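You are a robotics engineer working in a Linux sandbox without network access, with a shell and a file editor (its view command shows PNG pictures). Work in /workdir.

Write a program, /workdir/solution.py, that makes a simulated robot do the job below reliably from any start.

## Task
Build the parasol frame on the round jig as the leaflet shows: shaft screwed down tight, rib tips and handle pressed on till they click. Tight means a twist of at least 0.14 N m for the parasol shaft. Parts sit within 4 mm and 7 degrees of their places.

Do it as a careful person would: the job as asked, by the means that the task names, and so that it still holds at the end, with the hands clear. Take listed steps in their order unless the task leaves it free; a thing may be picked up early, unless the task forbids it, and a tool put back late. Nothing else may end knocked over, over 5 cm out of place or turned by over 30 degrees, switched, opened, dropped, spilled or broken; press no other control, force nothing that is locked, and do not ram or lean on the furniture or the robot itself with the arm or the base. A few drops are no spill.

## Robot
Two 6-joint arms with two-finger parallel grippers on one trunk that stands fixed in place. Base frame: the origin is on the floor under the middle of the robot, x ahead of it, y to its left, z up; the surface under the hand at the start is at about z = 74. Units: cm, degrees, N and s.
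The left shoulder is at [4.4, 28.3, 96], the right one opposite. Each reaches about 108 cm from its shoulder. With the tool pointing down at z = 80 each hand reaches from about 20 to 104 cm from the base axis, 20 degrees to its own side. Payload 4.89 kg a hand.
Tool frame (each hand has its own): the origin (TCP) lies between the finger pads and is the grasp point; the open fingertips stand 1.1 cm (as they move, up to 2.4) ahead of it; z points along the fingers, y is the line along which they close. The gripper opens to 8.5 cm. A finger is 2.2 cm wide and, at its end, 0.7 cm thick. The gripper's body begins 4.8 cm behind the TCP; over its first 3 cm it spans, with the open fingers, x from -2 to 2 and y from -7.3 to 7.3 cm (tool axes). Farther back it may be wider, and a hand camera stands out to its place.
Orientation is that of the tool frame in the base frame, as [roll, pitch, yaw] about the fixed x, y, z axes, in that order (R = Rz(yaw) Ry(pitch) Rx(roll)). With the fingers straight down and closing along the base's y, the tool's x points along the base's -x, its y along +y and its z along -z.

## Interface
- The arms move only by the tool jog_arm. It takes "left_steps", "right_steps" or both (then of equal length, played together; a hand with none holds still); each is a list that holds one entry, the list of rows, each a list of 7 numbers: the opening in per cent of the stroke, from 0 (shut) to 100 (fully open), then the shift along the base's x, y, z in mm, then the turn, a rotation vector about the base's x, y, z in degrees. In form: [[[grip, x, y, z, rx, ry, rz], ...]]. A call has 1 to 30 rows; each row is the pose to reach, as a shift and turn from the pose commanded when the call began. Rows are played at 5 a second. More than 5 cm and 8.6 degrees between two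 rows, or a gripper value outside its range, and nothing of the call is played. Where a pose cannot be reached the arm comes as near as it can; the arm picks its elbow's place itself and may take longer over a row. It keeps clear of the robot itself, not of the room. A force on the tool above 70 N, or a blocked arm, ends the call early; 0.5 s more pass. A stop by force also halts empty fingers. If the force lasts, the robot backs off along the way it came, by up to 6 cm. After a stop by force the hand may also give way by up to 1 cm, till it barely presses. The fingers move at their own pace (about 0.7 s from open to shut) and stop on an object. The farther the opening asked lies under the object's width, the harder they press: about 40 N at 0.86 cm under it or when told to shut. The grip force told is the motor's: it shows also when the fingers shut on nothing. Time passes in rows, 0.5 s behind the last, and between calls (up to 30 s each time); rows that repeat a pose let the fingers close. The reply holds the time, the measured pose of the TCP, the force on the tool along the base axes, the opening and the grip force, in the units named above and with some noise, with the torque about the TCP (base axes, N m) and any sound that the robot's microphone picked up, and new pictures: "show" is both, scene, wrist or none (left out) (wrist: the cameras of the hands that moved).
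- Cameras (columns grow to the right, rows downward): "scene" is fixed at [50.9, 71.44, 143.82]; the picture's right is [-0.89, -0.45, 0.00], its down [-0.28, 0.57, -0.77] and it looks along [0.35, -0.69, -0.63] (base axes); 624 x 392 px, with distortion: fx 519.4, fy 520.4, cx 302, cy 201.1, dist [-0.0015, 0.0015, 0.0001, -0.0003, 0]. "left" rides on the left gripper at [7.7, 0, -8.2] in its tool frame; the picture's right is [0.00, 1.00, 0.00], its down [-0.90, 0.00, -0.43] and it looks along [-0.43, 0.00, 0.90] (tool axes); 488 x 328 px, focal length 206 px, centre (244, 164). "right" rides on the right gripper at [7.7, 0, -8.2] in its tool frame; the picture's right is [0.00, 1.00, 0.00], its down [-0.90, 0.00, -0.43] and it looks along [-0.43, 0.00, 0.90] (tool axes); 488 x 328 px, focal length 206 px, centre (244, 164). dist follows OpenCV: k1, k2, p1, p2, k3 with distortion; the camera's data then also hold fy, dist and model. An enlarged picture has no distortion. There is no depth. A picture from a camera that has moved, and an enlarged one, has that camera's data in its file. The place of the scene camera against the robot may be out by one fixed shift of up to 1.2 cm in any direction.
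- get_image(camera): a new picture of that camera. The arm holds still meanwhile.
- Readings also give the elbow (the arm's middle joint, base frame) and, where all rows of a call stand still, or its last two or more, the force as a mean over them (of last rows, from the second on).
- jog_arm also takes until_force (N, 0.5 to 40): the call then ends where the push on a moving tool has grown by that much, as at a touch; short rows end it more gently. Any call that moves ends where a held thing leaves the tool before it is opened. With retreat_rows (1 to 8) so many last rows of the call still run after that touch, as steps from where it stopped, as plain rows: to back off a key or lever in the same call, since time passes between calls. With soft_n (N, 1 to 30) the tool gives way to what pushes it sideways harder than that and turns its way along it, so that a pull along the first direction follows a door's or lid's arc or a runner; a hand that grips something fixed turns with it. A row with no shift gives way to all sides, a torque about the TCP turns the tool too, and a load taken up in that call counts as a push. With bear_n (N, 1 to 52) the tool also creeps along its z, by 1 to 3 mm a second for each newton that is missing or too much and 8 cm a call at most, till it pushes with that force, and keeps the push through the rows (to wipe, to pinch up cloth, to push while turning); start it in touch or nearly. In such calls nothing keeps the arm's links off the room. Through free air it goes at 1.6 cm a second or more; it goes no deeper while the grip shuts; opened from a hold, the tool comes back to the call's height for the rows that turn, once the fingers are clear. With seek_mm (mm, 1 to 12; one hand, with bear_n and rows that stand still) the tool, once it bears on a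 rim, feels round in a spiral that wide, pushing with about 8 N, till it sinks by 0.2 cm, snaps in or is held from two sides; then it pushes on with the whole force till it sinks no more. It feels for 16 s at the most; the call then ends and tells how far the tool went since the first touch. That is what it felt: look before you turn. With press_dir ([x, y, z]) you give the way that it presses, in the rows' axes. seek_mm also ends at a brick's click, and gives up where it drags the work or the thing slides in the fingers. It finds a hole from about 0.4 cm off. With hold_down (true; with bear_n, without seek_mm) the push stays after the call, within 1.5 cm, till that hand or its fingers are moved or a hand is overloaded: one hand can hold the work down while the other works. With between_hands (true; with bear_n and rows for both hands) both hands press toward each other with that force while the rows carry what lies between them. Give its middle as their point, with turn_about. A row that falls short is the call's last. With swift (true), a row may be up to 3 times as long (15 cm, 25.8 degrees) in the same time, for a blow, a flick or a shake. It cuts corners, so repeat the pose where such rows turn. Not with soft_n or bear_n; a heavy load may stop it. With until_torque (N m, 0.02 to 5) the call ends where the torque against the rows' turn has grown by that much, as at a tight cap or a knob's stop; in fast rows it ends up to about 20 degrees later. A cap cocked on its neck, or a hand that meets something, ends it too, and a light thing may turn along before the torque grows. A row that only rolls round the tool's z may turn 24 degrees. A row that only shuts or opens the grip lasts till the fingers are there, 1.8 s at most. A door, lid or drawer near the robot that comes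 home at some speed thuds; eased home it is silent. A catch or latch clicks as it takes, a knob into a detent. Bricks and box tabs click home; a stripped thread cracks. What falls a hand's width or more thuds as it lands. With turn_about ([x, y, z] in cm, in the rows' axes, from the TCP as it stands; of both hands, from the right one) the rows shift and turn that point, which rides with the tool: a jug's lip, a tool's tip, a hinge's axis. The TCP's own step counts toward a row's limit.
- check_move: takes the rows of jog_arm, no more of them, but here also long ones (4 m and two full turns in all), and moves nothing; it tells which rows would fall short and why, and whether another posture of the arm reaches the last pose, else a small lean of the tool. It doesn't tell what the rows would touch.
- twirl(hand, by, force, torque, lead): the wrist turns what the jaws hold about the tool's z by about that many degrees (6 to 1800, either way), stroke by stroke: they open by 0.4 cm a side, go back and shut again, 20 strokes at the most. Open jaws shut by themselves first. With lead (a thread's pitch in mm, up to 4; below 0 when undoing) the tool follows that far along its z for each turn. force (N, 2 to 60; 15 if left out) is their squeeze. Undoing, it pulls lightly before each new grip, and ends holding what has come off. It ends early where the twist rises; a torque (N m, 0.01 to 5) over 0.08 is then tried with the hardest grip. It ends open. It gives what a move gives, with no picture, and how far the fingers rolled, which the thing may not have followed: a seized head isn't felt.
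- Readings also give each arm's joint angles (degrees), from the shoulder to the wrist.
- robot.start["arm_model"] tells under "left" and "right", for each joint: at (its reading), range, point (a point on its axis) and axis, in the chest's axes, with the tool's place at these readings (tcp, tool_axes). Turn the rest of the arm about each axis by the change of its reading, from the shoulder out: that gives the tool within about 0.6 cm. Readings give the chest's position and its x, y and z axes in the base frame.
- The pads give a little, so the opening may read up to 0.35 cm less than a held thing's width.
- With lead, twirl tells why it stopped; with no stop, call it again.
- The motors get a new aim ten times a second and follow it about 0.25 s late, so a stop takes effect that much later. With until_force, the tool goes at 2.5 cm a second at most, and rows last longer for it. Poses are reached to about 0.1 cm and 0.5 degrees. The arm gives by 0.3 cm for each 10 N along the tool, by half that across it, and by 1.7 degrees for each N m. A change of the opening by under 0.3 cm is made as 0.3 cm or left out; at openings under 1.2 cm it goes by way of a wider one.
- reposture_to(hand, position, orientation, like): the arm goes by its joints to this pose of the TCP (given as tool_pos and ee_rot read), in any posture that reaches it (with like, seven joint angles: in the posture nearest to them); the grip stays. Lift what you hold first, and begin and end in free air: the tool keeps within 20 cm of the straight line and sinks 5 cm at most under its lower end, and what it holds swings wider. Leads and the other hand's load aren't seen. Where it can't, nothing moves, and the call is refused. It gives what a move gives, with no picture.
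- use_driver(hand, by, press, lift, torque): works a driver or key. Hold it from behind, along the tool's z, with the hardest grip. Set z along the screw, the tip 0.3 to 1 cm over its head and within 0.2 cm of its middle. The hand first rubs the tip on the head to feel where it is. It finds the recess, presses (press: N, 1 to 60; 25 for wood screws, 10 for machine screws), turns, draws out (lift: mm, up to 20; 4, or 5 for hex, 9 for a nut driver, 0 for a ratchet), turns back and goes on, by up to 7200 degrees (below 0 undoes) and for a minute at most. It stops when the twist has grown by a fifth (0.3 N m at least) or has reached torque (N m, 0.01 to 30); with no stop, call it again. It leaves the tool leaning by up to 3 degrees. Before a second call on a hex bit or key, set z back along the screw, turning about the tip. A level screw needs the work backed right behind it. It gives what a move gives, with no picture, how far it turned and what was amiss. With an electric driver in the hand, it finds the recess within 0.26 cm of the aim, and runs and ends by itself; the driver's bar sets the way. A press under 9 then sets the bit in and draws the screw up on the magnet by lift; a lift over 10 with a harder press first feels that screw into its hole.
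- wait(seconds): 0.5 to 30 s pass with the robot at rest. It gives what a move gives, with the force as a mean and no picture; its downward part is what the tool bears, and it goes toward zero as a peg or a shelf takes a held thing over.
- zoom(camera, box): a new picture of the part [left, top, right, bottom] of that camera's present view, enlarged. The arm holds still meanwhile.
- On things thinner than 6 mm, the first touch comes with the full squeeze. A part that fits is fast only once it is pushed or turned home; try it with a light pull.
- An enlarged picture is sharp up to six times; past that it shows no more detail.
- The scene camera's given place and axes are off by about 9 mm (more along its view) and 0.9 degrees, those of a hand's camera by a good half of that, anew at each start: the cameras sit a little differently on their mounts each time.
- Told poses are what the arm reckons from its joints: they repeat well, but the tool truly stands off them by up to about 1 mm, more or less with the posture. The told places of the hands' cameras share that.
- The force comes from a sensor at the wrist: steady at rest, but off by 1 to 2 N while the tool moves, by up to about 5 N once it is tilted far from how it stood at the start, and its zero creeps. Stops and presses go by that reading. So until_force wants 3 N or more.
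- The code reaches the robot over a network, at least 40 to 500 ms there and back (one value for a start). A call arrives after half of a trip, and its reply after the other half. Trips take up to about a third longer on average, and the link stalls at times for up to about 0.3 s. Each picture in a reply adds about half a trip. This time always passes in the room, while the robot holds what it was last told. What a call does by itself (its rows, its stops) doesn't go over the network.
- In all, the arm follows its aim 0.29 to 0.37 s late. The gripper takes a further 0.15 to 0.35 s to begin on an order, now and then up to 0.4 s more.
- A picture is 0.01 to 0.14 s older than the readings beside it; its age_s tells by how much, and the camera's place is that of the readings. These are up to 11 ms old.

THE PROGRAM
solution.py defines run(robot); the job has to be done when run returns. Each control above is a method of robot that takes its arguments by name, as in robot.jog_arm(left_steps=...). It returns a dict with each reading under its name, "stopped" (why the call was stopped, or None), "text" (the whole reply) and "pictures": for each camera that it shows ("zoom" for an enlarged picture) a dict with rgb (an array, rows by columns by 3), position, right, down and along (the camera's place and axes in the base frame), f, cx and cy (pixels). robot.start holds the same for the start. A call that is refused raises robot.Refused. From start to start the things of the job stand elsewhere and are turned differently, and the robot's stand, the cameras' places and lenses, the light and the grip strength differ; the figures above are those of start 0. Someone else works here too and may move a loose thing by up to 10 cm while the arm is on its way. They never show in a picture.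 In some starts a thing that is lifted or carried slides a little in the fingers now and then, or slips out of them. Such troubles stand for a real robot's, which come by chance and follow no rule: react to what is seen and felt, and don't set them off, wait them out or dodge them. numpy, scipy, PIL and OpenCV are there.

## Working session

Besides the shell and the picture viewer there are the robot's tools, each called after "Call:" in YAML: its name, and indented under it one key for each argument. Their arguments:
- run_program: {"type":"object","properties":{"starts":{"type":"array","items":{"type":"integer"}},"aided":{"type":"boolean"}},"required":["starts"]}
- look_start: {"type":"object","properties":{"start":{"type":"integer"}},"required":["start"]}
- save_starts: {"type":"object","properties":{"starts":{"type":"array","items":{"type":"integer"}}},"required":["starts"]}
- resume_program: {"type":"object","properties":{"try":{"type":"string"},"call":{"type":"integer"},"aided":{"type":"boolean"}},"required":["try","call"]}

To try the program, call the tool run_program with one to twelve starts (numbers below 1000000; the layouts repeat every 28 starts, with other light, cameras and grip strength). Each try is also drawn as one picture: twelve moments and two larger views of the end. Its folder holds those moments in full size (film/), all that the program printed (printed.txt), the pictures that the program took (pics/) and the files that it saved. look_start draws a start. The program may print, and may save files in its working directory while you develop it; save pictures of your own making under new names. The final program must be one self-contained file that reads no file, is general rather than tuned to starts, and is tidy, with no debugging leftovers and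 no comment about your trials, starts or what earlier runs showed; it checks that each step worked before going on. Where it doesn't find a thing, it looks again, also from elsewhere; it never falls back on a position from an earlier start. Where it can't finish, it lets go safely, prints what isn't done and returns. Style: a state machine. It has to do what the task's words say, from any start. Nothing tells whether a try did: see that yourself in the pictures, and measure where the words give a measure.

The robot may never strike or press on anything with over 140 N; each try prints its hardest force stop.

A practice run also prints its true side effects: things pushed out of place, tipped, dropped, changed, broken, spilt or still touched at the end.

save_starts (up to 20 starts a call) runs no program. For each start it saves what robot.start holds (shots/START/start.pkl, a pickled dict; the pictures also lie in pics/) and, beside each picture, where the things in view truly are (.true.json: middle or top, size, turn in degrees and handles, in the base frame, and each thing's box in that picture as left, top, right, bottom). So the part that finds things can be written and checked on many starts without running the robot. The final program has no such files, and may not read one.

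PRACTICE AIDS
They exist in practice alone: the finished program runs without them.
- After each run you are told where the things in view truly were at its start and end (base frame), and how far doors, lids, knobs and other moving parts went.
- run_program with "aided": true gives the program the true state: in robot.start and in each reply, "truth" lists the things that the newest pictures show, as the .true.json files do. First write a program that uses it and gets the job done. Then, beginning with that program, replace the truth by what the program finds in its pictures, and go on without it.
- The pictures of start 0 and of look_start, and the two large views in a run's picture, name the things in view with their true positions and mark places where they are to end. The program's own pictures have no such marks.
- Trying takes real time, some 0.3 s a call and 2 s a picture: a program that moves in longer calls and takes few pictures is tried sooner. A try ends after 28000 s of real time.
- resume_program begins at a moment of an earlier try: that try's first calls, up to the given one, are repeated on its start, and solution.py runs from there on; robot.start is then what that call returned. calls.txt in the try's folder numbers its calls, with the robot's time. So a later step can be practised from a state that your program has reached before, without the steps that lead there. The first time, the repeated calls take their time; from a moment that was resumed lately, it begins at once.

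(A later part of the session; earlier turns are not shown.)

```bash
cd /workdir && cat src/d_*.py src/e_*.py
```

```text
# ---------------------------------------------------------------- models of the things

ROUND = 15


class Station(NamedTuple):
    """A place to grip: the pads close along its y, and the untilted tool points along its -z."""
    pose: np.ndarray
    width: float
    cost: float = 0.0
    squeeze: float = 1.0
    tilts: range = range(-180, 180, 10)


@dataclass(eq=False)
class Kind:
    """Solids for keeping clear, and convex pieces by material for seeing.

    A part's origin lies at the end that goes in first, and it is fitted along its -z. It looks the same after a turn
    of `symmetry` about z, and much the same after any of the `lookalikes`. On a flat top it can rest with any of the
    `leanings` about x. Once fitted, it may still shift along and turn about its axes by `wobble`.
    A holder's first solid is its flat top, and its `berths` are the poses of the parts that it is made to hold.
    """
    name: str
    solids: list
    shapes: dict
    stations: list = field(default_factory=list)
    berths: dict = field(default_factory=dict)
    symmetry: int = ROUND
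    lookalikes: tuple = ()
    leanings: tuple = (0,)
    wobble: tuple = (0.02, 0.02, 0.02, 0, 0, 0)
    detail: int = 90

    @cached_property
    def balls(self):
        return balls(self.solids)

    @cached_property
    def points(self):
        return np.vstack([piece for pieces in self.shapes.values() for piece in pieces])

    @cached_property
    def middle(self):
        return (self.points.min(0) + self.points.max(0)) / 2

    @cached_property
    def radius(self):
        return norm(self.points - self.middle, axis=1).max()

    @cached_property
    def spins(self):
        return turn(Z, np.arange(0, 360, self.symmetry))

    def spun_like(self, pose, other):
        """Of the poses that are the same for this kind, the one nearest to another."""
        poses = pose @ self.spins
        return poses[norm(difference(poses, other)[1], axis=1).argmin()]

    def rests(self, leaning, step):
        """Poses in which it rests with its middle over the origin, turned in steps about the vertical."""
        pose = turn(X, leaning)
        x, y, _ = apply(pose, self.middle)
        pose = shift(-x, -y, -apply(pose, self.points)[:, 2].min() if leaning else 0) @ pose
        return turn(Z, np.arange(0, 360 if leaning % 180 else self.symmetry, step)) @ pose


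def either_way(*stations):
    return [station._replace(pose=station.pose @ turn(Z, angle)) for station in stations for angle in (0, 180)]


def wooden(name, solids, **more):
    return Kind(name, solids, {wood: [vertices(solid) for solid in solids]}, **more)


CROWN_RIM = np.array([(r * np.cos(a), r * np.sin(a), z) for r in (2.0, 2.6) for z in (2.8, 3.37)
                      for a in np.linspace(0.28 / r, np.pi / 3 - 0.28 / r, 7)])
CROWN = Kind("crown", [drum(0.8, 0, 1.8), drum(2.6, 1.8, 3.4), drum(0.3, 3.4, 5.6)],
             {red: lathe((2.6, 1.82), (2.6, 2.8)) + list(apply(turn(Z, 60 * np.arange(6)), CROWN_RIM))
              + [apply(turn(Z, 30), lathe((0.8, 0.03), (0.8, 1.9), count=6)[0])]},
             [Station(shift(z=2.6) @ turn(Z, angle), 5.2) for angle in (10, 30, 50)],
             symmetry=60, lookalikes=tuple(turn(Z, np.arange(6, 60, 6))), leanings=(0, 43, 136),
             wobble=(0.05, 0.05, 0.03, 0.4, 0.4, 2), detail=160)

RIB_PIN = np.array([1.68, 3.85])
RIB_LINE = np.array([(1.42, 4.675), (3.6, 4.675), (8.1, 5.2), (13.0, 6.57), (17.15, 8.25)]) - RIB_PIN
RIB_END = shift(RIB_LINE[-1, 0], 0, RIB_LINE[-1, 1]) @ turn(Y, 68) @ shift(z=0.1)
RIB_CHORD = beam(RIB_LINE[0], RIB_LINE[-1], 0, 0).pose
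SPIGOT = 1.33


def rib_point(radius):
    return shift(radius - RIB_PIN[0], 0, np.interp(radius - RIB_PIN[0], *RIB_LINE.T))


RIB_SIDES = [Station(rib_point(radius), 0.4, cost) for radius, cost in ((4.6, 0.3), (6.5, 0), (9, 0.4), (14, 3))]
RIB_EDGES = [Station(rib_point(radius) @ turn(Y, -slope) @ turn(X, 90), 0.52, cost)
             for radius, slope, cost in ((15, 22, 4), (12, 16, 5), (3, 0, 8))]
RIB = Kind("rib", [beam(a, b, 0.4, 0.55) for a, b in zip(RIB_LINE, RIB_LINE[1:])] + [drum(0.2, 0, 0.6)]
           + moved(RIB_END, [drum(0.17, 0, SPIGOT)]),
           {black: [np.vstack([corners([x], (-0.2, 0.2), (z - 0.275, z + 0.275)) for x, z in ends])
                    for ends in zip(RIB_LINE, RIB_LINE[1:])]},
           either_way(*RIB_SIDES, *RIB_EDGES),
           symmetry=360, leanings=(90, -90), wobble=(0.12, 0.08, 0.03, 1, 0.3, 1.5), detail=130)
KEEPER = Kind("keeper disc", [drum(2.4, 0, 0.9)], {steel: lathe((2.38, 0.84), (2.38, 0.9))}, [Station(shift(z=0.55), 4.8)])
SHAFT = Kind("shaft", [drum(1.0, 0, 4), drum(0.5, 4, 15)],
             {brass: lathe((1.0, 0), (1.0, 4)), mirror: lathe((0.5, 4), (0.5, 15))},
             [Station(shift(z=height), 1.0, cost) for height, cost in ((6, 0), (9.5, 0.2), (13.5, 0.5))],
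             leanings=(91,), wobble=(0.08, 0.08, 0.05, 0.8, 0.8, 0))
RUNNER = Kind("runner", [drum(0.85, 0, 2.2), drum(1.2, 2.2, 3.2)],
              {red: lathe((0.85, 0), (0.83, 2.1), (1.16, 2.4), (1.16, 3.2))}, [Station(shift(z=2.8), 2.35)],
              leanings=(0, 82.6, 180))
HANDLE = Kind("handle", [drum(1.35, 0, 2.7), drum(1.5, 2.7, 5.5)],
              {red: [np.vstack(lathe((1.2, 0), (1.28, 0.15), (1.47, 3.6), (1.47, 4.9), (1.2, 5.5)))]},
              [Station(shift(z=4.2), 2.95)], leanings=(0, 86.8, 180))
TIP = Kind("rib tip", [drum(0.5, 0, 2.55)],
           {red: [np.vstack(lathe((0.43, 0), (0.48, 0.08), (0.45, 1.3), (0.4, 1.68))),
                  np.vstack(lathe((0.4, 1.68), (0.5, 2.0), (0.49, 2.2), (0.41, 2.4), (0.2, 2.55)))]},
           [Station(shift(z=1.45), 1.0)] + either_way(Station(shift(z=1.275) @ turn(X, 90), 2.55, 0.5, 0.28, range(1))),
           lookalikes=(shift(z=2.55) @ turn(Y, 180),), leanings=(89.4,))

FORKS = turn(Z, 30 + 60 * np.arange(6))
FORK_SPAN = (10.78, 11.52)
FORK_PIECES = [corners(FORK_SPAN, (-0.88, 0.88), (1.2, 5.6))] + [
    np.vstack([corners(FORK_SPAN, (0.25 * s, 0.88 * s), (5.6, 6.25)), corners(FORK_SPAN, (0.62 * s, 0.88 * s), [6.9])])
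    for s in (-1, 1)]
JIG = Kind("jig", [drum(13.5, 0, 1.2), drum(1.7, 1.2, 3.4)]
           + [solid for fork in FORKS for solid in moved(fork, [block(FORK_SPAN, (-0.88, 0.88), (1.2, 6.9))])],
           {blue: lathe((1.7, 1.2), (1.7, 3.4)) + [apply(fork, piece) for fork in FORKS for piece in FORK_PIECES],
            wood: lathe((13.5, 0), (13.5, 1.2), count=120)}, symmetry=60, detail=200)
RACK = wooden("rack", [block((-7.66, 4.69), (-9.2, 9.2), (0, 0.6)), block((-6.92, -6.1), (-9.15, 9.15), (0, 2.8)),
                       block((3.1, 3.9), (-9.15, 9.15), (0, 4.7))],
              berths={RIB: [shift(-8.19, 3.1 * (k - 2.5), 1.37) for k in range(6)]}, symmetry=360)
STAND = wooden("stand", [block((-7.96, 7.96), (-3, 3), (0, 2.66))],
               berths={SHAFT: [shift(x, 0, 0.4) for x in (-4.9, 4.9)]}, symmetry=180)
TRAY = wooden("tray", [block((-2.15, 2.15), (-9.96, 9.96), (0, 0.8)), block((-0.83, 0.83), (-9.5, 9.5), (0.8, 1.2))],
              symmetry=180)
SHEET = shift(z=0.57) @ turn(Y, 30)
LEAFLET = Kind("leaflet", [block((-0.3, 17), (-21, 21), (0, 0.6))] + moved(SHEET, [block((-0.1, 6), (-21.2, 21.2), (0, 30))]),
               {paper: [apply(SHEET, corners((0, 0.2), (-21, 21), (0, 29.7))), corners((0, 15), (-21, 21), (0, 0.4))]},
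               symmetry=360, detail=160)


def carried(kind, pose):
    """The balls that fill a thing in a pose."""
    return np.column_stack([apply(pose, kind.balls[:, :3]), kind.balls[:, 3]])


@dataclass(eq=False)
class Thing:
    """A `stray` thing does not rest on a flat top or in a holder, but lies on or against others."""
    kind: Kind
    pose: np.ndarray
    stray: bool = False

    @property
    def solids(self):
        return moved(self.pose, self.kind.solids)

    @property
    def middle(self):
        return apply(self.pose, self.kind.middle)
# ---------------------------------------------------------------- matching models to pictures


@dataclass
class Lens:
    """Corrections for one hand camera: of its pose, its focal length and its colours."""
    mount: np.ndarray = field(default_factory=frame)
    scale: float = 1.0
    gain: np.ndarray = field(default_factory=lambda: np.ones(3))

    def balance(self, rgb):
        """Sets the gain by a picture whose greenest part is the table."""
        colours = cv2.blur(rgb.astype(np.float32), (9, 9)).reshape(-1, 3)
        greenness = colours[:, 1] / (colours[:, 0] + colours[:, 2] + 30)
        self.gain = TABLE_COLOUR / np.median(colours[greenness > np.percentile(greenness, 80)], axis=0)


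class View:
    """A picture, its camera, and the solids of the robot as it stood."""

    def __init__(self, picture, lens, robot):
        self.picture, self.lens, self.robot, self.raw = picture, lens, robot, picture["rgb"]
        axes = np.column_stack([picture[name] for name in ("right", "down", "along")])
        self.told = frame(picture["position"], Rotation.from_matrix(axes).as_matrix())
        self.told_focal, self.centre = picture["f"], np.array([picture["cx"], picture["cy"]]) - 0.5
        self.maps = {}

    @property
    def pose(self):
        return self.told @ self.lens.mount

    @property
    def focal(self):
        return self.told_focal * self.lens.scale

    @cached_property
    def rgb(self):
        return cv2.GaussianBlur((self.raw * self.lens.gain).astype(np.float32), (0, 0), 0.6)

    @cached_property
    def open(self):
        """Mask of the pixels that do not show the robot."""
        mask = np.ones(self.raw.shape[:2], np.uint8)
        for solid in self.robot:
            points = vertices(solid)
            ahead = apply(inv(self.pose), points)[:, 2] > 1.5
            if ahead.mean() > 0.5:
                cv2.fillConvexPoly(mask, cv2.convexHull(self.pixels(points[ahead]).astype(np.int32)), 0)
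        return mask

    def without(self, solids):
        """The same view with more solids masked out."""
        return View(self.picture, self.lens, self.robot + solids)

    def pixels(self, points):
        local = apply(inv(self.pose), points)
        return self.centre + self.focal * local[..., :2] / np.maximum(local[..., 2:], 0.5)

    def grain(self, points):
        """The size of a pixel at these points."""
        return norm(points - origin(self.pose), axis=-1) / self.focal

    def within(self, pixels):
        return ((pixels > 4) & (pixels < np.array(self.raw.shape[1::-1]) - 5)).all(-1)

    def shows(self, material, points):
        """Likeness to a material where points fall in the picture; NaN where they are out of view."""
        if material not in self.maps:
            values = np.where(self.open, likeness(material, self.rgb), np.nan)
            self.maps[material] = np.pad(values, 1, constant_values=np.nan)
        values = self.maps[material]
        pixels = np.clip(self.pixels(points) + 1.5, 0, np.array(values.shape[::-1]) - 1).astype(int)
        return values[pixels[..., 1], pixels[..., 0]]


def outline(pieces, pose, view, count):
    """Points on the outline of convex pieces, and the unit directions in which the outline faces there."""
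    pieces = [apply(pose, piece) for piece in pieces]
    hulls = []
    for piece in pieces:
        pixels = view.pixels(piece)
        order = cv2.convexHull(pixels.astype(np.float32), returnPoints=False)[:, 0]
        sides = np.roll(pixels[order], -1, 0) - pixels[order]
        hulls.append((piece[order], np.roll(piece[order], -1, 0), pixels[order], sides[:, ::-1] * [1, -1]))
    starts, ends, _, outward = map(np.concatenate, zip(*hulls))
    along = np.r_[0, np.cumsum(norm(outward, axis=1) + 1e-6)]
    samples = count * min(len(pieces), 3)
    places = np.interp((np.arange(samples) + 0.5) / samples * along[-1], along, np.arange(len(along)))
    side = places.astype(int)
    points = starts[side] + (places - side)[:, None] * (ends - starts)[side]
    outward = unit(outward[side])
    beyond = view.pixels(points) + 1.5 * outward
    free = np.all([(beyond @ normals.T > (normals * pixels).sum(1)).any(1) for _, _, pixels, normals in hulls], 0)
    facing = unit(np.cross(points - origin(view.pose), (ends - starts)[side]))
    facing *= np.sign(((facing @ view.pose[:3, :2]) * outward).sum(1))[:, None]
    return points[free], facing[free]


def find_edges(view, material, points, facing, reach):
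    """How far outward of each outline point the material ends, in cm; NaN where no such edge is within reach."""
    pixels = view.pixels(points)
    way = 100 * (view.pixels(points + 0.01 * facing) - pixels)
    step = max(0.5 / np.median(norm(way, axis=1)), reach / 30)
    count = int(np.ceil(reach / step))
    offsets = step * np.arange(-count - 9, count + 10)
    grid = (pixels[:, None] + offsets[:, None] * way[:, None]).astype(np.float32)
    colours = cv2.remap(view.rgb, grid[..., 0], grid[..., 1], cv2.INTER_LINEAR, borderMode=cv2.BORDER_REPLICATE)
    at, rows = np.arange(9, len(offsets) - 9), np.arange(len(points))
    contrast = norm(colours[:, at + 2] - colours[:, at - 2], axis=2)
    if material is mirror:
        ending = ramp(contrast, 3, 13)
    else:
        alike = likeness(material, colours)
        faint = ramp(contrast, 70, 30) if material is black else ramp(contrast, 150, 80)
        beyond = np.minimum(alike[:, at + 4], alike[:, at + 9]) * faint
        ending = np.maximum(alike[:, at - 3], alike[:, at - 6]) * (1 - beyond)
    best = (ending * (contrast + 10) * (1 - 0.5 * np.abs(offsets[at]) / (count * step))).argmax(1)
    window = colours[rows[:, None], at[best, None] + np.arange(-6, 7)]
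    inner, outer = window[:, :2].mean(1, keepdims=True), window[:, -2:].mean(1, keepdims=True)
    share = ((window - outer) * (inner - outer)).sum(2) / (((inner - outer) ** 2).sum(2) + 1e-6)
    found = offsets[at[best]] + step * (np.clip(share, -0.2, 1.2).sum(1) - 6.5)
    return np.where(ending[rows, best] > 0.4, found, np.nan)


@dataclass(eq=False)
class Guess:
    """A pose to be refined. `slack` is how far it may shift along and turn about the axes of `pivot`."""
    kind: Kind
    pose: np.ndarray
    slack: tuple
    pivot: np.ndarray = None
    around: list = field(default_factory=list)
    support: float = 0.0
    seen: float = 0.0

    def __post_init__(self):
        if self.pivot is None:
            self.pivot = frame(apply(self.pose, self.kind.middle))
        if self.kind.symmetry == ROUND:
            self.slack = self.slack * np.r_[1, 1, 1, 1 - (self.pose[:3, 2] @ self.pivot[:3, :3]) ** 2]

    @property
    def rating(self):
        return self.support * min(self.seen, 1)

    def edges(self, view, drift, reach):
        """Visible outline points, their directions and distances to edges, and the visible share of the outline."""
        found, total = [(np.zeros((0, 3)), np.zeros((0, 3)), np.zeros(0))], 1e-6
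        eye = origin(view.pose)
        for material, pieces in self.kind.shapes.items():
            points, facing = outline(pieces, frame(drift) @ self.pose, view, self.kind.detail)
            total += len(points)
            toward = unit(eye - points)
            visible = view.within(view.pixels(points))
            if visible.any():
                visible &= ~hidden(self.around, eye, points + 0.3 * toward)
                visible &= ~hidden(view.robot, eye - 4 * toward, points - (15 if material is black else 0) * toward, 0.05)
            if visible.any():
                points, facing = points[visible], facing[visible]
                found.append((points, facing, find_edges(view, material, points, facing, reach)))
        points, facing, offsets = map(np.concatenate, zip(*found))
        return points, facing, offsets, len(points) / total


def leverage(pivot, points, facing):
    """How far outline points move outward for each cm and degree of motion in the pivot's axes."""
    return np.hstack([facing @ pivot[:3, :3], np.radians(np.cross(points - origin(pivot), facing) @ pivot[:3, :3])])


def refine(guesses, views, reach, drift=0.05, lens=None):
    """Moves the guesses till their outlines meet the edges in the views, and rates how well they do.

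    Each camera may stand off its told place by about `drift`. If a lens is given, it is corrected as well.
    """
    slack = np.r_[np.ravel([guess.slack for guess in guesses]), [drift] * 3 * len(views), [0.6] * 6, 0.01] + 1e-5
    state, first_view = np.zeros(len(slack)), 6 * len(guesses)
    for span in np.geomspace(reach, min(reach, 0.15), 4 if reach > 0.3 else 2):
        blocks = []
        for (i, guess), (j, view) in itertools.product(enumerate(guesses), enumerate(views)):
            place = slice(first_view + 3 * j, first_view + 3 * j + 3)
            points, facing, offsets, seen = guess.edges(view, state[place], span)
            points, facing, found = points[offsets == offsets], facing[offsets == offsets], offsets[offsets == offsets]
            rows = np.zeros((len(found), len(slack)))
            rows[:, 6 * i:6 * i + 6], rows[:, place] = leverage(guess.pivot, points, facing), facing
            if lens:
                rows[:, -7:-1] = -leverage(view.pose, points, facing)
                rows[:, -1] = -(facing @ view.pose[:3, 2]) * apply(inv(view.pose), points)[:, 2]
            blocks.append((rows, found, view.grain(points), np.full(len(found), seen / max(len(offsets), 1)),
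                           np.full(len(found), i), [(i, seen)]))
        rows, offsets, blur, shares, owners, seen = map(np.concatenate, zip(*blocks))
        step, noise = np.zeros(len(slack)), 0.025 + 0.4 * blur
        for spread in span / np.array([2, 3, 5, 8, 12]):
            weights = 30 * shares / noise ** 2 / (1 + ((offsets - rows @ step) / np.maximum(spread, noise)) ** 2) ** 1.5
            step = np.linalg.solve(rows.T * weights @ rows + np.diag(slack ** -2.0),
                                   rows.T @ (weights * offsets) - state / slack ** 2)
        state += step
        met = shares * ramp(np.abs(offsets - rows @ step) / noise, 4, 0.5)
        for i, guess in enumerate(guesses):
            motion = guess.pivot @ twist(step[6 * i:6 * i + 6]) @ inv(guess.pivot)
            guess.pose, guess.pivot = motion @ guess.pose, motion @ guess.pivot
            guess.seen = seen[seen[:, 0] == i, 1].sum()
            guess.support = met[owners == i].sum() / max(guess.seen, 0.12)
        if lens:
            lens.mount, lens.scale = lens.mount @ twist(step[-7:-1]), lens.scale * (1 + step[-1])
```

```bash
cd /workdir && cat src/f_*.py src/h_*.py
```

```text
# ---------------------------------------------------------------- finding things on the table

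GRID = 0.25
BERTHED = (0.3, 0.3, 0.06, 0.5, 0.5, 1)
RESTING = (1.0, 1.0, 0.06, 0.3, 0.3, 15)
HELD_FAST = (0.03, 0.08, 0.04, 0.5, 0.7, 0.5)
SLID = (0.4, 0.1, 0.4, 0.7, 6, 0.7)
ASKEW = (1.0, 1.0, 1.0, 15, 15, 15)


def lattice(low, high, level, step):
    xs, ys = np.meshgrid(np.arange(low[0], high[0], step), np.arange(low[1], high[1], step), indexing="ij")
    return np.stack([xs, ys, np.full(xs.shape, float(level))], -1)


def fuse(material, views, points):
    """Mean likeness of points to a material; near and steep views count most."""
    total, weight = 0, 1e-12
    for view in views:
        values, rays = view.shows(material, points), origin(view.pose) - points
        trust = np.isfinite(values) * np.abs(rays[..., 2]) / (rays ** 2).sum(-1) ** 2
        total, weight = total + trust * np.nan_to_num(values), weight + trust
    return (total / weight).astype(np.float32)


def table_corners(views, level):
    """The near right and the far left corner of the green top."""
    points = lattice((10, -110), (160, 110), level, 0.5)
    mask = cv2.morphologyEx((fuse(green, views, points) > 0.5).astype(np.uint8), cv2.MORPH_OPEN, np.ones((5, 5)))
    count, labels, sizes, _ = cv2.connectedComponentsWithStats(mask)
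    if count < 2:
        raise Trouble("the table is not in sight")
    top = np.isin(labels, 1 + np.flatnonzero(sizes[1:, 4] > 0.3 * sizes[1:, 4].max()))
    rows, columns = (np.flatnonzero(sums > 0.25 * sums.max()) for sums in (top.sum(1), top.sum(0)))
    return points[rows[0], columns[0]], points[rows[-1], columns[-1]]


def stencil(pieces):
    """Weights that tell the footprint of convex pieces from a band round it."""
    half = int(max(np.abs(piece[:, :2]).max() for piece in pieces) / GRID) + 5
    inside = np.zeros((2 * half + 1,) * 2, np.uint8)
    for piece in pieces:
        cv2.fillConvexPoly(inside, cv2.convexHull(np.rint(half + piece[:, 1::-1] / GRID).astype(np.int32)), 1)
    band = cv2.dilate(inside, cv2.getStructuringElement(cv2.MORPH_ELLIPSE, (7, 7))) - inside
    return (inside / inside.sum() - band / band.sum()).astype(np.float32)


def match(kind, pose, slack, views, around, drift=0.06):
    """The guess that fits the views best near a pose or near one of its lookalikes."""
    def fit(start):
        guess = Guess(kind, start, slack, around=around)
        if views:
            refine([guess], views, np.clip(0.12 * kind.radius, 0.6, 3), drift)
        return guess

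    first = fit(pose)
    others = [fit(first.pose @ lookalike) for lookalike in kind.lookalikes if first.rating > 0.25]
    best = max([first] + others, key=lambda guess: guess.rating)
    best.pose = kind.spun_like(best.pose, pose)
    return best


def distinct(kind, scores, poses, most):
    """The best scored poses that differ from each other."""
    kept, centred = [], frame(kind.middle)
    for i in np.argsort(scores)[::-1]:
        if scores[i] < 0.15 or len(kept) == most:
            break
        if not any(within(kind.spun_like(poses[i], other) @ centred, other @ centred, 1.2, 25) for other in kept):
            kept.append(poses[i])
    return kept


class Search:
    """Looks for things in a set of views. Each find is added to `things`, which are not found twice."""

    def __init__(self, views, table, things, drift=0.06):
        self.views, self.corners, self.things, self.drift = views, table, things, drift
        self.table = lattice(*table, table[0][2], GRID)
        self.maps = {}

    @property
    def solids(self):
        return [solid for thing in self.things for solid in thing.solids]

    def floor(self):
        """The table's points, raised to the tops of the holders on it."""
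        points = self.table.copy()
        for top in (thing.solids[0] for thing in self.things if not thing.kind.stations):
            points[gaps([top], self.table + 0.3 * Z, 0) < 0, 2] = origin(top.pose)[2] + top.half[2]
        return points

    def chart(self, kind, material, floor, height):
        """Likeness to a material at a height over the floor, without what known things account for."""
        points = floor + height * Z
        if not kind.stations:
            return fuse(material, self.views, points) * (floor[..., 2] == self.table[..., 2])
        if (material, height) not in self.maps:
            self.maps[material, height] = fuse(material, self.views, points)
        alike = [solid for thing in self.things if material in thing.kind.shapes for solid in thing.solids]
        return self.maps[material, height] * (gaps(alike, points, 0.3) > 0)

    def sightings(self, kind):
        """Resting poses whose footprints stand out in the charts."""
        floor, rated = self.floor(), []
        for leaning in kind.leanings:
            rests = kind.rests(leaning, min(ROUND, np.degrees(0.45 / min(kind.radius, 8))))
            charts = {material: self.chart(kind, material, floor, min(apply(rests[0], np.vstack(pieces))[:, 2].mean(), 2.5))
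                      for material, pieces in kind.shapes.items()}
            for rest in rests:
                score = sum(cv2.filter2D(charts[material], -1, stencil([apply(rest, piece) for piece in pieces]))
                            for material, pieces in kind.shapes.items())
                rated.append((score.max(), frame(floor.reshape(-1, 3)[score.argmax()]) @ rest))
        return distinct(kind, *zip(*rated), 6 + 2 * len(kind.leanings))

    def strays(self, kind, spot, step=0.25, count=40000):
        """Poses in any attitude round a spot that fill space of the kind's colours in which nothing known stands."""
        low, high = np.clip([spot - 19, spot + 19], *self.corners)
        points = np.stack([lattice(low, high + step, low[2] + height, step) for height in np.arange(0, 11, step)])
        space = np.array([np.max([fuse(material, self.views, layer) for material in kind.shapes], 0) for layer in points])
        space[space > 0.2] *= gaps(self.solids, points[space > 0.2], 0.15) > 0
        seeds = points[space - uniform_filter(space, int((2 * np.ptp(kind.points, axis=0).min() + 1) / step)) > 0.35]
        if not len(seeds):
            return []
        random, reach = np.random.default_rng(0), np.ptp(kind.points, axis=0) / 2 + 1
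        probes = random.uniform(-reach, reach, (20000, 3))
        outside = gaps(kind.solids, probes + kind.middle, 0)
        inner, band = probes[outside < -0.08][:50], probes[np.abs(outside - 0.6) < 0.2][:50]

        def score(poses):
            within, around = (map_coordinates(space, (apply(poses, each) - low).T[[2, 0, 1]] / step, order=1).T.mean(-1)
                              for each in (inner, band))
            return within - around

        poses = frame(random.choice(seeds, count), Rotation.random(count, random).as_matrix())
        poses = poses @ frame(-random.choice(inner, count))
        poses = poses[angle_between(poses[:, :3, 2], Z) < max(kind.leanings) + 60]
        poses = poses[np.argsort(score(poses))[-200:]]
        for spread in np.geomspace(0.5, 0.05, 20):
            shifts, turns = random.normal(0, spread, (2, 40, 3)) * np.linspace(0, 1, 40)[:, None]
            trials = poses[:, None] @ frame(shifts * reach / 2, Rotation.from_rotvec(turns * reach / reach.max() / 1.5).as_matrix())
            poses = trials[np.arange(len(poses)), score(trials).argmax(1)]
        return distinct(kind, score(poses), poses @ frame(-kind.middle), 8)

    def berths(self, kind):
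        """Poses in the holders' berths that no known thing takes up."""
        poses = [thing.pose @ berth for thing in self.things for berth in thing.kind.berths.get(kind, [])]
        return [pose for pose in poses if all(norm(origin(pose) - origin(thing.pose)) > 1 for thing in self.things)]

    def test(self, kind, pose, slack):
        """Refines a pose in the views that show it largest."""
        middle = apply(pose, kind.middle)
        views = [view for view in self.views if np.isfinite(view.shows(green, apply(pose, kind.points))).mean() > 0.4]
        views.sort(key=lambda view: view.grain(middle))
        coarsest = max([kind.radius / 60] + [1.5 * view.grain(middle) for view in views[:2]])
        views = [view for view in views if view.grain(middle) < coarsest][:4 + int(kind.radius / 4)]
        return match(kind, pose, slack, views, self.solids, self.drift)

    def has_room(self, guess):
        """Whether a guess lies on the table and outside of the known things."""
        centres = carried(guess.kind, guess.pose)[:, :3]
        on_table = (centres[:, 0] < self.table[-1, -1, 0] - 1) & (centres[:, 1] > self.table[0, 0, 1] + 1)
        return (on_table & (gaps(guess.around, centres, 0) > 0)).mean() > 0.85

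    def astray(self, kind, seats, spot):
        """Guesses in the seats and round a spot, made with all that might be taken for the kind masked out."""
        alike = grown([solid for thing in self.things if thing.kind in (kind, LEAFLET) for solid in thing.solids], 0.1)
        search = Search([view.without(alike) for view in self.views], self.corners, self.things)
        guesses = [search.test(kind, pose, ASKEW) for pose in search.strays(kind, spot)]
        return [self.test(kind, pose, ASKEW) for pose in seats] + list(filter(self.has_room, guesses))

    def right_way_round(self, rib):
        """A rib's bar looks the same end for end; the bright spigot tells how it lies."""
        poses = rib @ RIB_CHORD @ turn(Z, [0, 180]) @ inv(RIB_CHORD)
        return poses[fuse(steel, self.views, apply(poses @ RIB_END, np.outer([0.3, 0.6, 0.9], Z))).sum(1).argmax()]

    def find(self, kind, seats=(), spot=None):
        """The best supported thing of a kind, or None. If one was lost at a spot, it need not lie flat."""
        berthed = [guess for pose in self.berths(kind) if (guess := self.test(kind, pose, BERTHED)).rating > 0.4]
        resting = berthed or [guess for pose in self.sightings(kind)
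                              if (guess := self.test(kind, pose, RESTING)).rating > 0.52 and self.has_room(guess)]
        need, astray = max([0.52] + [guess.rating + 0.06 for guess in resting]), []
        if spot is not None and not berthed and need < 0.92:
            astray = [guess for guess in self.astray(kind, seats, spot) if guess.rating > need]
        if not resting + astray:
            return None
        pose = max(resting + astray, key=lambda guess: guess.rating).pose
        self.things.append(Thing(kind, self.right_way_round(pose) if kind is RIB and not berthed else pose, bool(astray)))
        return self.things[-1]
# ---------------------------------------------------------------- getting to know the workplace

TABLE_HEIGHT = 74.0
TALLEST_THING = 27.0
CALIBRATION_AIMS = [(-18, 0, 0), (-14, 28, 0), (-14, -28, 0), (-20, 0, 0), (-5, 30, 0), (-5, -30, 0), (-18, 0, 0)]
INVENTORY = {LEAFLET: 1, RACK: 1, STAND: 1, TRAY: 1, CROWN: 1, HANDLE: 1, RUNNER: 1, SHAFT: 1, KEEPER: 1, TIP: 6, RIB: 6}


def novelty(cameras, views):
    """How far camera poses are from the most alike of the views, in cm and degrees."""
    return np.min([norm(origin(cameras) - origin(view.pose), axis=-1) + angle_between(cameras[..., :3, 2], view.pose[:3, 2])
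                   + 0.3 * angle_between(cameras[..., :3, 0], view.pose[:3, 0]) for view in views] or [0], axis=0)


def furnish(cell, views, level):
    """Takes the table's place from the views. It stands in a corner, with a door frame before it in the right wall."""
    (front, right, _), (back, _, _) = cell.table = table_corners(views, level)
    cell.furniture = [block((0, 200), (-200, 200), (0, level)), block((back, 200), (-200, 200), (0, 250)),
                      block((0, 200), (-200, right), (0, 250)), block((0, front - 6), (-200, right + 3), (0, 250))]


def unexplored(cell):
    """A stand-in for whatever may be on the table."""
    near, far = cell.table
    return Thing(Kind("unknown", [block(*zip(near, far + TALLEST_THING * Z))], {}), frame())


def orient(cell, spread):
    """Finds the table and the jig from places that vary by `spread`, and calibrates both hand cameras on the jig."""
    overview = [arm.first_view for arm in cell.arms]
    for arm in cell.arms:
        arm.opening = 1.5
        arm.travel(frame([68, -20 * arm.sign, 114] + spread * cell.random.uniform([-1, -1, 0], 1)) @ DOWN)
        overview.append(arm.picture())
        arm.lens.balance(overview[-1].raw)
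    furnish(cell, overview, TABLE_HEIGHT)
    jig = Search(overview, cell.table, [], drift=0.6).find(JIG)
    if jig is None:
        raise Trouble("the jig is not in sight")
    cell.things, guesses = [unexplored(cell)], []
    for arm in cell.arms:
        arm.other.park()
        views = []
        for aim in CALIBRATION_AIMS:
            arm.face(jig.middle, (38, 44, 52), lambda cameras: (lean(cameras) / 40) ** 2 - novelty(cameras, views) / 20, aim)
            views.append(arm.picture(apply(jig.pose, JIG.points)))
        guesses.append(Guess(JIG, jig.pose, (2, 2, 0.3, 0, 0, 5)))
        for reach in (1.2, 0.3):
            refine(guesses[-1:], views, reach, lens=arm.lens)
        if guesses[-1].support < 0.6:
            raise Trouble(f"the {arm.side} camera's pictures of the jig do not agree")
    offset, rotation = difference(guesses[1].pose, guesses[0].pose)
    jig.pose = about(jig.middle, twist(np.r_[offset, rotation] / 2)) @ guesses[0].pose
    return jig


def survey(cell, jig, fixed, earlier, seats, spot):
    """Looks over the whole table, from other places than in the earlier views, and finds the loose things anew.

    If a part for one of the `seats` was lost at a `spot`, that is looked at more closely.
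    """
    known = [thing for thing in cell.things if thing.kind in INVENTORY]
    (_, right, level), (_, left, _) = cell.table
    patches = [shift(jig.middle[0], y, level) for y in np.linspace(left - 22, right + 16, 9)]
    patches += [] if spot is None else list(frame(np.clip(spot + ring(4, 0, 4), *cell.table) + 3 * Z))
    views = []
    for patch in sorted(patches, key=lambda patch: -patch[1, 3]):
        arm = cell.left if patch[1, 3] > jig.middle[1] else cell.right
        arm.other.park()
        arm.face(origin(patch), (36, 42, 48),
                 lambda cameras: ((lean(cameras) - 28) / 13) ** 2 + cameras[..., 2, 3] / 20
                 - novelty(cameras, earlier + views) / 30)
        views += [arm.picture(), arm.picture(apply(patch, ring(13, 0)))]
    furnish(cell, views, origin(jig.pose)[2])
    search = Search(views, cell.table, [jig] + fixed)
    for kind, count in INVENTORY.items():
        for _ in range(count - sum(thing.kind is kind for thing in fixed)):
            poses = [seat.pose for seat in seats if seat.kind is kind]
            if not search.find(kind, poses, spot if poses else None):
                search.things += [thing for thing in known if thing.kind is kind and not kind.stations]
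                break
    cell.things = search.things
    return views
```

```bash
cd /workdir && cat src/g_*.py
```

```text
# ---------------------------------------------------------------- moving the arms

TRAVEL_MARGIN = 2.2
ARM_MARGIN = 3.0
VIEW_DIRECTIONS = (turn(Z, np.arange(0, 360, 15)) @ turn(Y, 180 - np.array([6, 20, 33, 46, 58, 70, 82]))[:, None]).reshape(-1, 4, 4)
VIEW_ROLLS = turn(Z, np.arange(0, 360, 30))


class Arm:
    """One arm with its gripper; `load` is the thing it holds and `hold` that thing's pose in the tool frame.

    While the other arm works it waits at `home`, or at the pose `offer` if it holds its load out to be taken.
    """

    def __init__(self, cell, side):
        self.cell, self.side, self.sign = cell, side, 1 if side == "right" else -1
        self.opening = min(self.width, STROKE)
        self.load = self.hold = self.station = self.offer = None
        self.home = shift(42, -30 * self.sign, 106) @ DOWN
        self.lens = Lens()
        self.first_view = View(cell.readings["pictures"][side], self.lens, self.solids)
        self.camera = inv(self.pose) @ self.first_view.told

    def reading(self, name):
        return np.array(self.cell.readings[f"{self.side}_{name}"], float)

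    @property
    def pose(self):
        return frame(self.reading("tool_pos"), Rotation.from_euler("xyz", self.reading("ee_rot"), True).as_matrix())

    @property
    def joints(self):
        return np.delete(self.reading("joint angles"), 2)

    @property
    def width(self):
        return float(self.reading("gripper_width"))

    @property
    def force(self):
        return self.reading("wrist_force")

    @property
    def gripping(self):
        return self.width > self.opening + 0.1 and self.reading("grip_force") > 5

    @property
    def other(self):
        return self.cell.left if self is self.cell.right else self.cell.right

    @property
    def solids(self):
        return moved(self.pose, hand_solids(self.width)) + [capsule(*link) for link in forward(self.sign, self.joints)[1]]

    @property
    def waiting(self):
        return self.home if self.offer is None else self.offer

    @property
    def parked(self):
        """The room that the arm takes up while it waits."""
        links = forward(self.sign, inverse(self.sign, self.waiting))[1]
        hand = hand_solids(STROKE if self.offer is None else self.width)
        return grown(moved(self.waiting, hand) + [capsule(*link) for link in links], ARM_MARGIN)

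    def clearance(self, joints, solids, width, cargo=None):
        """Smallest distance of arm, hand and cargo (balls in the tool frame) from the solids, for each posture."""
        pose, links = forward(self.sign, joints)
        hand = hand_balls(round(width, 1))
        hand = hand if cargo is None else np.vstack([hand, cargo])
        centres = [apply(pose, hand[:, :3])] + [np.linspace(a, b, 7, axis=-2) for a, b, _ in links]
        radii = np.concatenate([hand[:, 3]] + [np.full(7, radius + 1) for *_, radius in links])
        return gaps(solids, np.concatenate(centres, -2), radii).min(-1)

    def room(self, joints, solids):
        if self.load is None:
            return self.clearance(joints, solids, self.opening)
        return self.clearance(joints, solids, self.width, carried(self.load.kind, self.hold))

    def jog(self, poses, start=None, **options):
        """Plays poses as rows; returns why the call stopped early, or None."""
        offsets, turns = difference(np.asarray(poses), self.pose if start is None else start)
        rows = np.column_stack([np.full(len(offsets), 100 * self.opening / STROKE), 10 * offsets, turns])
        return self.cell.call("jog_arm", **{f"{self.side}_steps": [rows.tolist()]}, **options)["stopped"]

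    def grip(self, opening):
        self.opening = float(np.clip(opening, 0, STROKE))
        self.jog([self.pose] * 3)

    def line(self, target, step=1.5, rest=2, **options):
        """Goes straight to a pose at `step` cm a row, and stays there for `rest` rows."""
        start = self.pose
        offset, rotation = difference(target, start)
        count = int(np.clip(np.ceil(max(norm(offset) / step, norm(rotation) / 6)), 1, 30 - rest))
        shares = np.minimum(np.arange(1, count + rest + 1) / count, 1)
        return self.jog([about(origin(start), twist(share * np.r_[offset, rotation])) @ start for share in shares],
                        **options)

    def settle(self, target):
        """Takes out what is left of the distance to a pose in free air."""
        for _ in range(3):
            offset, rotation = difference(target, self.pose)
            if norm(offset) < 0.08 and norm(rotation) < 0.5:
                return
            self.line(target)

    def play(self, poses):
        """Goes through any number of poses, a row for each, and comes to rest at the last."""
        poses = [self.pose, *poses, poses[-1], poses[-1]]
        for first in range(1, len(poses), 30):
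            stopped = self.jog(poses[first:first + 30], poses[first - 1])
            if stopped:
                raise Trouble(f"the {self.side} arm stopped on its way: {stopped}")

    def sweep(self, goal):
        """Turns the joints evenly to a posture, easing in and out."""
        path = np.linspace(self.joints, goal, 120)
        poses = forward(self.sign, path)[0]
        offsets, turns = difference(poses[1:], poses[:-1])
        effort = np.maximum.reduce([norm(offsets, axis=1) / 4.2, norm(turns, axis=1) / 7.5,
                                    np.abs(np.diff(path, axis=0)).max(1) / 9 + 1e-6])
        effort = np.r_[0, np.cumsum(effort)]
        speeds = np.r_[0.4, np.ones(int(np.ceil(effort[-1]))), 0.6, 0.25]
        shares = np.interp(np.cumsum(speeds) / speeds.sum() * effort[-1], effort, np.linspace(0, 1, 120))
        self.play(forward(self.sign, path[0] + np.outer(shares, goal - path[0]))[0])

    def detours(self, ends):
        """Postures above, behind, beside and between two postures."""
        random = self.cell.random
        poses = [self.home]
        for end in forward(self.sign, ends)[0]:
            homeward = unit((origin(self.home) - origin(end)) * [1, 1, 0])
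            poses += [frame(up * Z + back * homeward) @ end for up in (0, 2.5, 5, 9, 15, 24) for back in (0, 5, 12, 24)][1:]
            poses += [end @ shift(z=-back) for back in (5, 12)]
            poses += [about(origin(end), twist(random.normal([0, 0, 6, 0, 0, 0], [5, 5, 4, 12, 12, 12]))) @ end for _ in range(30)]
        postures = inverse(self.sign, np.array(poses))
        postures = postures[np.isfinite(postures[:, 0])]
        a, b = random.choice(postures, (2, 120))
        return np.vstack([postures, a + (b - a) * (0.7 * random.random((120, 1)) + 0.3 * random.random(a.shape))])

    def drop(self, joints):
        """How far a held part would fall from each posture."""
        if self.load is None:
            return np.zeros(len(joints))
        near, far = self.cell.table
        middle = apply(forward(self.sign, joints)[0] @ self.hold, self.load.kind.middle)
        return middle[:, 2] - near[2] * ((middle[:, 0] > near[0] + 1) & (middle[:, 1] < far[1] - 1))

    def route(self, goal, margin=TRAVEL_MARGIN):
        """Postures that lead to the goal clear of everything known, by a roadmap that is checked lazily.

        A held part is kept low over the table.
        """
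        solids = self.cell.obstacles(self)
        nodes = np.array([self.joints, goal])
        room = self.room(nodes, solids)
        if room[1] < -0.3:
            return None
        detours = self.detours(nodes)
        spare = self.room(detours, solids)
        nodes, room = np.vstack([nodes, detours[spare > margin]]), np.r_[room, spare[spare > margin]]
        lengths, drops = norm((nodes[:, None] - nodes) * JOINT_LEVER, axis=-1), self.drop(nodes)
        costs = 12 + lengths * (1 + (drops[:, None] + drops) / 16)
        checked = set()
        while len(checked) < 500:
            before, way = dijkstra(costs, indices=0, return_predecessors=True)[1], [1]
            if before[1] < 0:
                break
            while way[0] != 0:
                way.insert(0, before[way[0]])
            unchecked = [edge for edge in zip(way, way[1:]) if edge not in checked]
            if not unchecked:
                return nodes[way[1:]]
            for i, j in unchecked:
                shares = np.linspace(0, 1, int(lengths[i, j] / 1.3) + 5)
                path = nodes[i] + np.outer(shares, nodes[j] - nodes[i])
                gain = margin * lengths[i, j] / 30 * shares
                need = np.minimum(np.minimum(room[i] + gain, room[j] + gain[::-1]) - 0.15, margin)
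                if (self.room(path, solids) > need).all():
                    costs[i, j] = max(costs[i, j], 12 + lengths[i, j] * (0.6 + self.drop(path).mean() / 8))
                else:
                    costs[i, j] = 0
                    costs[i] *= 1.1
                    costs[:, j] *= 1.1
                checked.add((i, j))
        return self.route(goal, margin / 2) if margin > 0.6 else None

    def follow(self, way):
        for posture in way:
            if np.abs(posture - self.joints).max() > 0.5:
                self.sweep(posture)

    def travel(self, target):
        goal = inverse(self.sign, target)
        way = self.route(goal) if np.isfinite(goal[0]) else None
        if way is None:
            self.cell.mishaps.append(target)
            raise Trouble(f"the {self.side} arm has no free way to {origin(target).round()}")
        self.follow(way)

    def park(self):
        self.travel(self.waiting)

    def picture(self, points=None):
        """A new view from where the hand is, enlarged to show just the points if any are given."""
        if points is None:
            return View(self.cell.call("get_image", camera=self.side)["pictures"][self.side], self.lens, self.solids + self.other.solids)
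        first = self.first_view
        size = np.array(first.raw.shape[1::-1])
        pixels = np.clip(first.pixels(apply(first.told @ inv(self.pose @ self.camera), points)), 0, size)
        half = size / 2 * np.clip(((np.ptp(pixels, axis=0) * 1.2 + 24) / size).max(), 1 / 6, 1)
        middle = np.clip((pixels.min(0) + pixels.max(0)) / 2, half, size - half)
        box = np.rint([*(middle - half), *(middle + half)]).astype(int).tolist()
        picture = self.cell.call("zoom", camera=self.side, box=box)["pictures"]["zoom"]
        return View(picture, self.lens, self.solids + self.other.solids)

    def face(self, target, distances, wish, aim=(-14, 0, 0)):
        """Brings the camera to where it faces a point; `wish` gives the cost of camera poses [place, roll].

        The camera is turned by `aim` from there, so that the point shows clear of the fingers.
        """
        places = np.concatenate([frame(target) @ VIEW_DIRECTIONS @ shift(z=-distance) for distance in distances])
        cameras = places[:, None] @ VIEW_ROLLS @ twist(np.r_[0.0, 0, 0, aim])
        tools = cameras @ inv(self.camera)
        joints = inverse(self.sign, tools)
        costs = wish(cameras) + strain(joints) / 3 + np.nan_to_num(norm((joints - self.joints) * JOINT_LEVER, axis=-1)) / 90
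        order = np.argsort(costs, axis=None)[:min(np.isfinite(costs).sum(), 2400)]
        solids, failures = self.cell.obstacles(self), 0
        for batch in np.array_split(order, 40):
            clear = batch[self.room(joints.reshape(-1, 6)[batch], solids) > TRAVEL_MARGIN] if len(batch) else []
            if len(clear) and failures < 3:
                way = self.route(joints.reshape(-1, 6)[clear[0]])
                if way is not None:
                    return self.follow(way)
                failures += 1
        raise Trouble(f"the {self.side} camera finds no place to look from")

    def watch(self, points, solids, avoid):
        """An enlarged view of points from a new place, where the solids hide few of them and not along what to avoid."""
        def wish(cameras):
            rays = origin(cameras[:, :1]) - points.mean(0)
            covered = hidden(solids, origin(cameras[:, :1]), points + 0.3 * unit(rays)).mean(1, keepdims=True)
            return (7 * covered + 2.5 * ((unit(rays) @ np.transpose(avoid)) ** 2).sum(-1) + norm(rays, axis=-1) / 25
                    + 1.2 * (norm(origin(cameras) - origin(self.pose @ self.camera), axis=-1) < 11))

        self.face(points.mean(0), (22, 29, 38, 50), wish)
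        return self.picture(points)


class Cell:
    """The robot with its latest readings, and what is known of the things round it."""

    def __init__(self, robot):
        self.robot, self.readings = robot, dict(robot.start)
        self.left, self.right = self.arms = Arm(self, "left"), Arm(self, "right")
        self.table, self.furniture, self.things = None, [], []
        self.clicks, self.mishaps = 0, []
        self.random = np.random.default_rng(0)

    def call(self, control, **arguments):
        reply = getattr(self.robot, control)(**arguments)
        self.readings.update(reply)
        self.clicks += any(sound in str(reply.get("heard")) for sound in ("snap", "click"))
        for arm in self.arms:
            if arm.load:
                arm.load.pose = arm.pose @ arm.hold
        return reply

    @property
    def holder(self):
        return next((arm for arm in self.arms if arm.load and arm.offer is None), None)

    def scenery(self, *without):
        return self.furniture + [solid for thing in self.things if thing not in without for solid in thing.solids]

    def obstacles(self, arm, *without):
        return self.scenery(arm.load, *without) + grown(arm.other.solids, ARM_MARGIN)
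```

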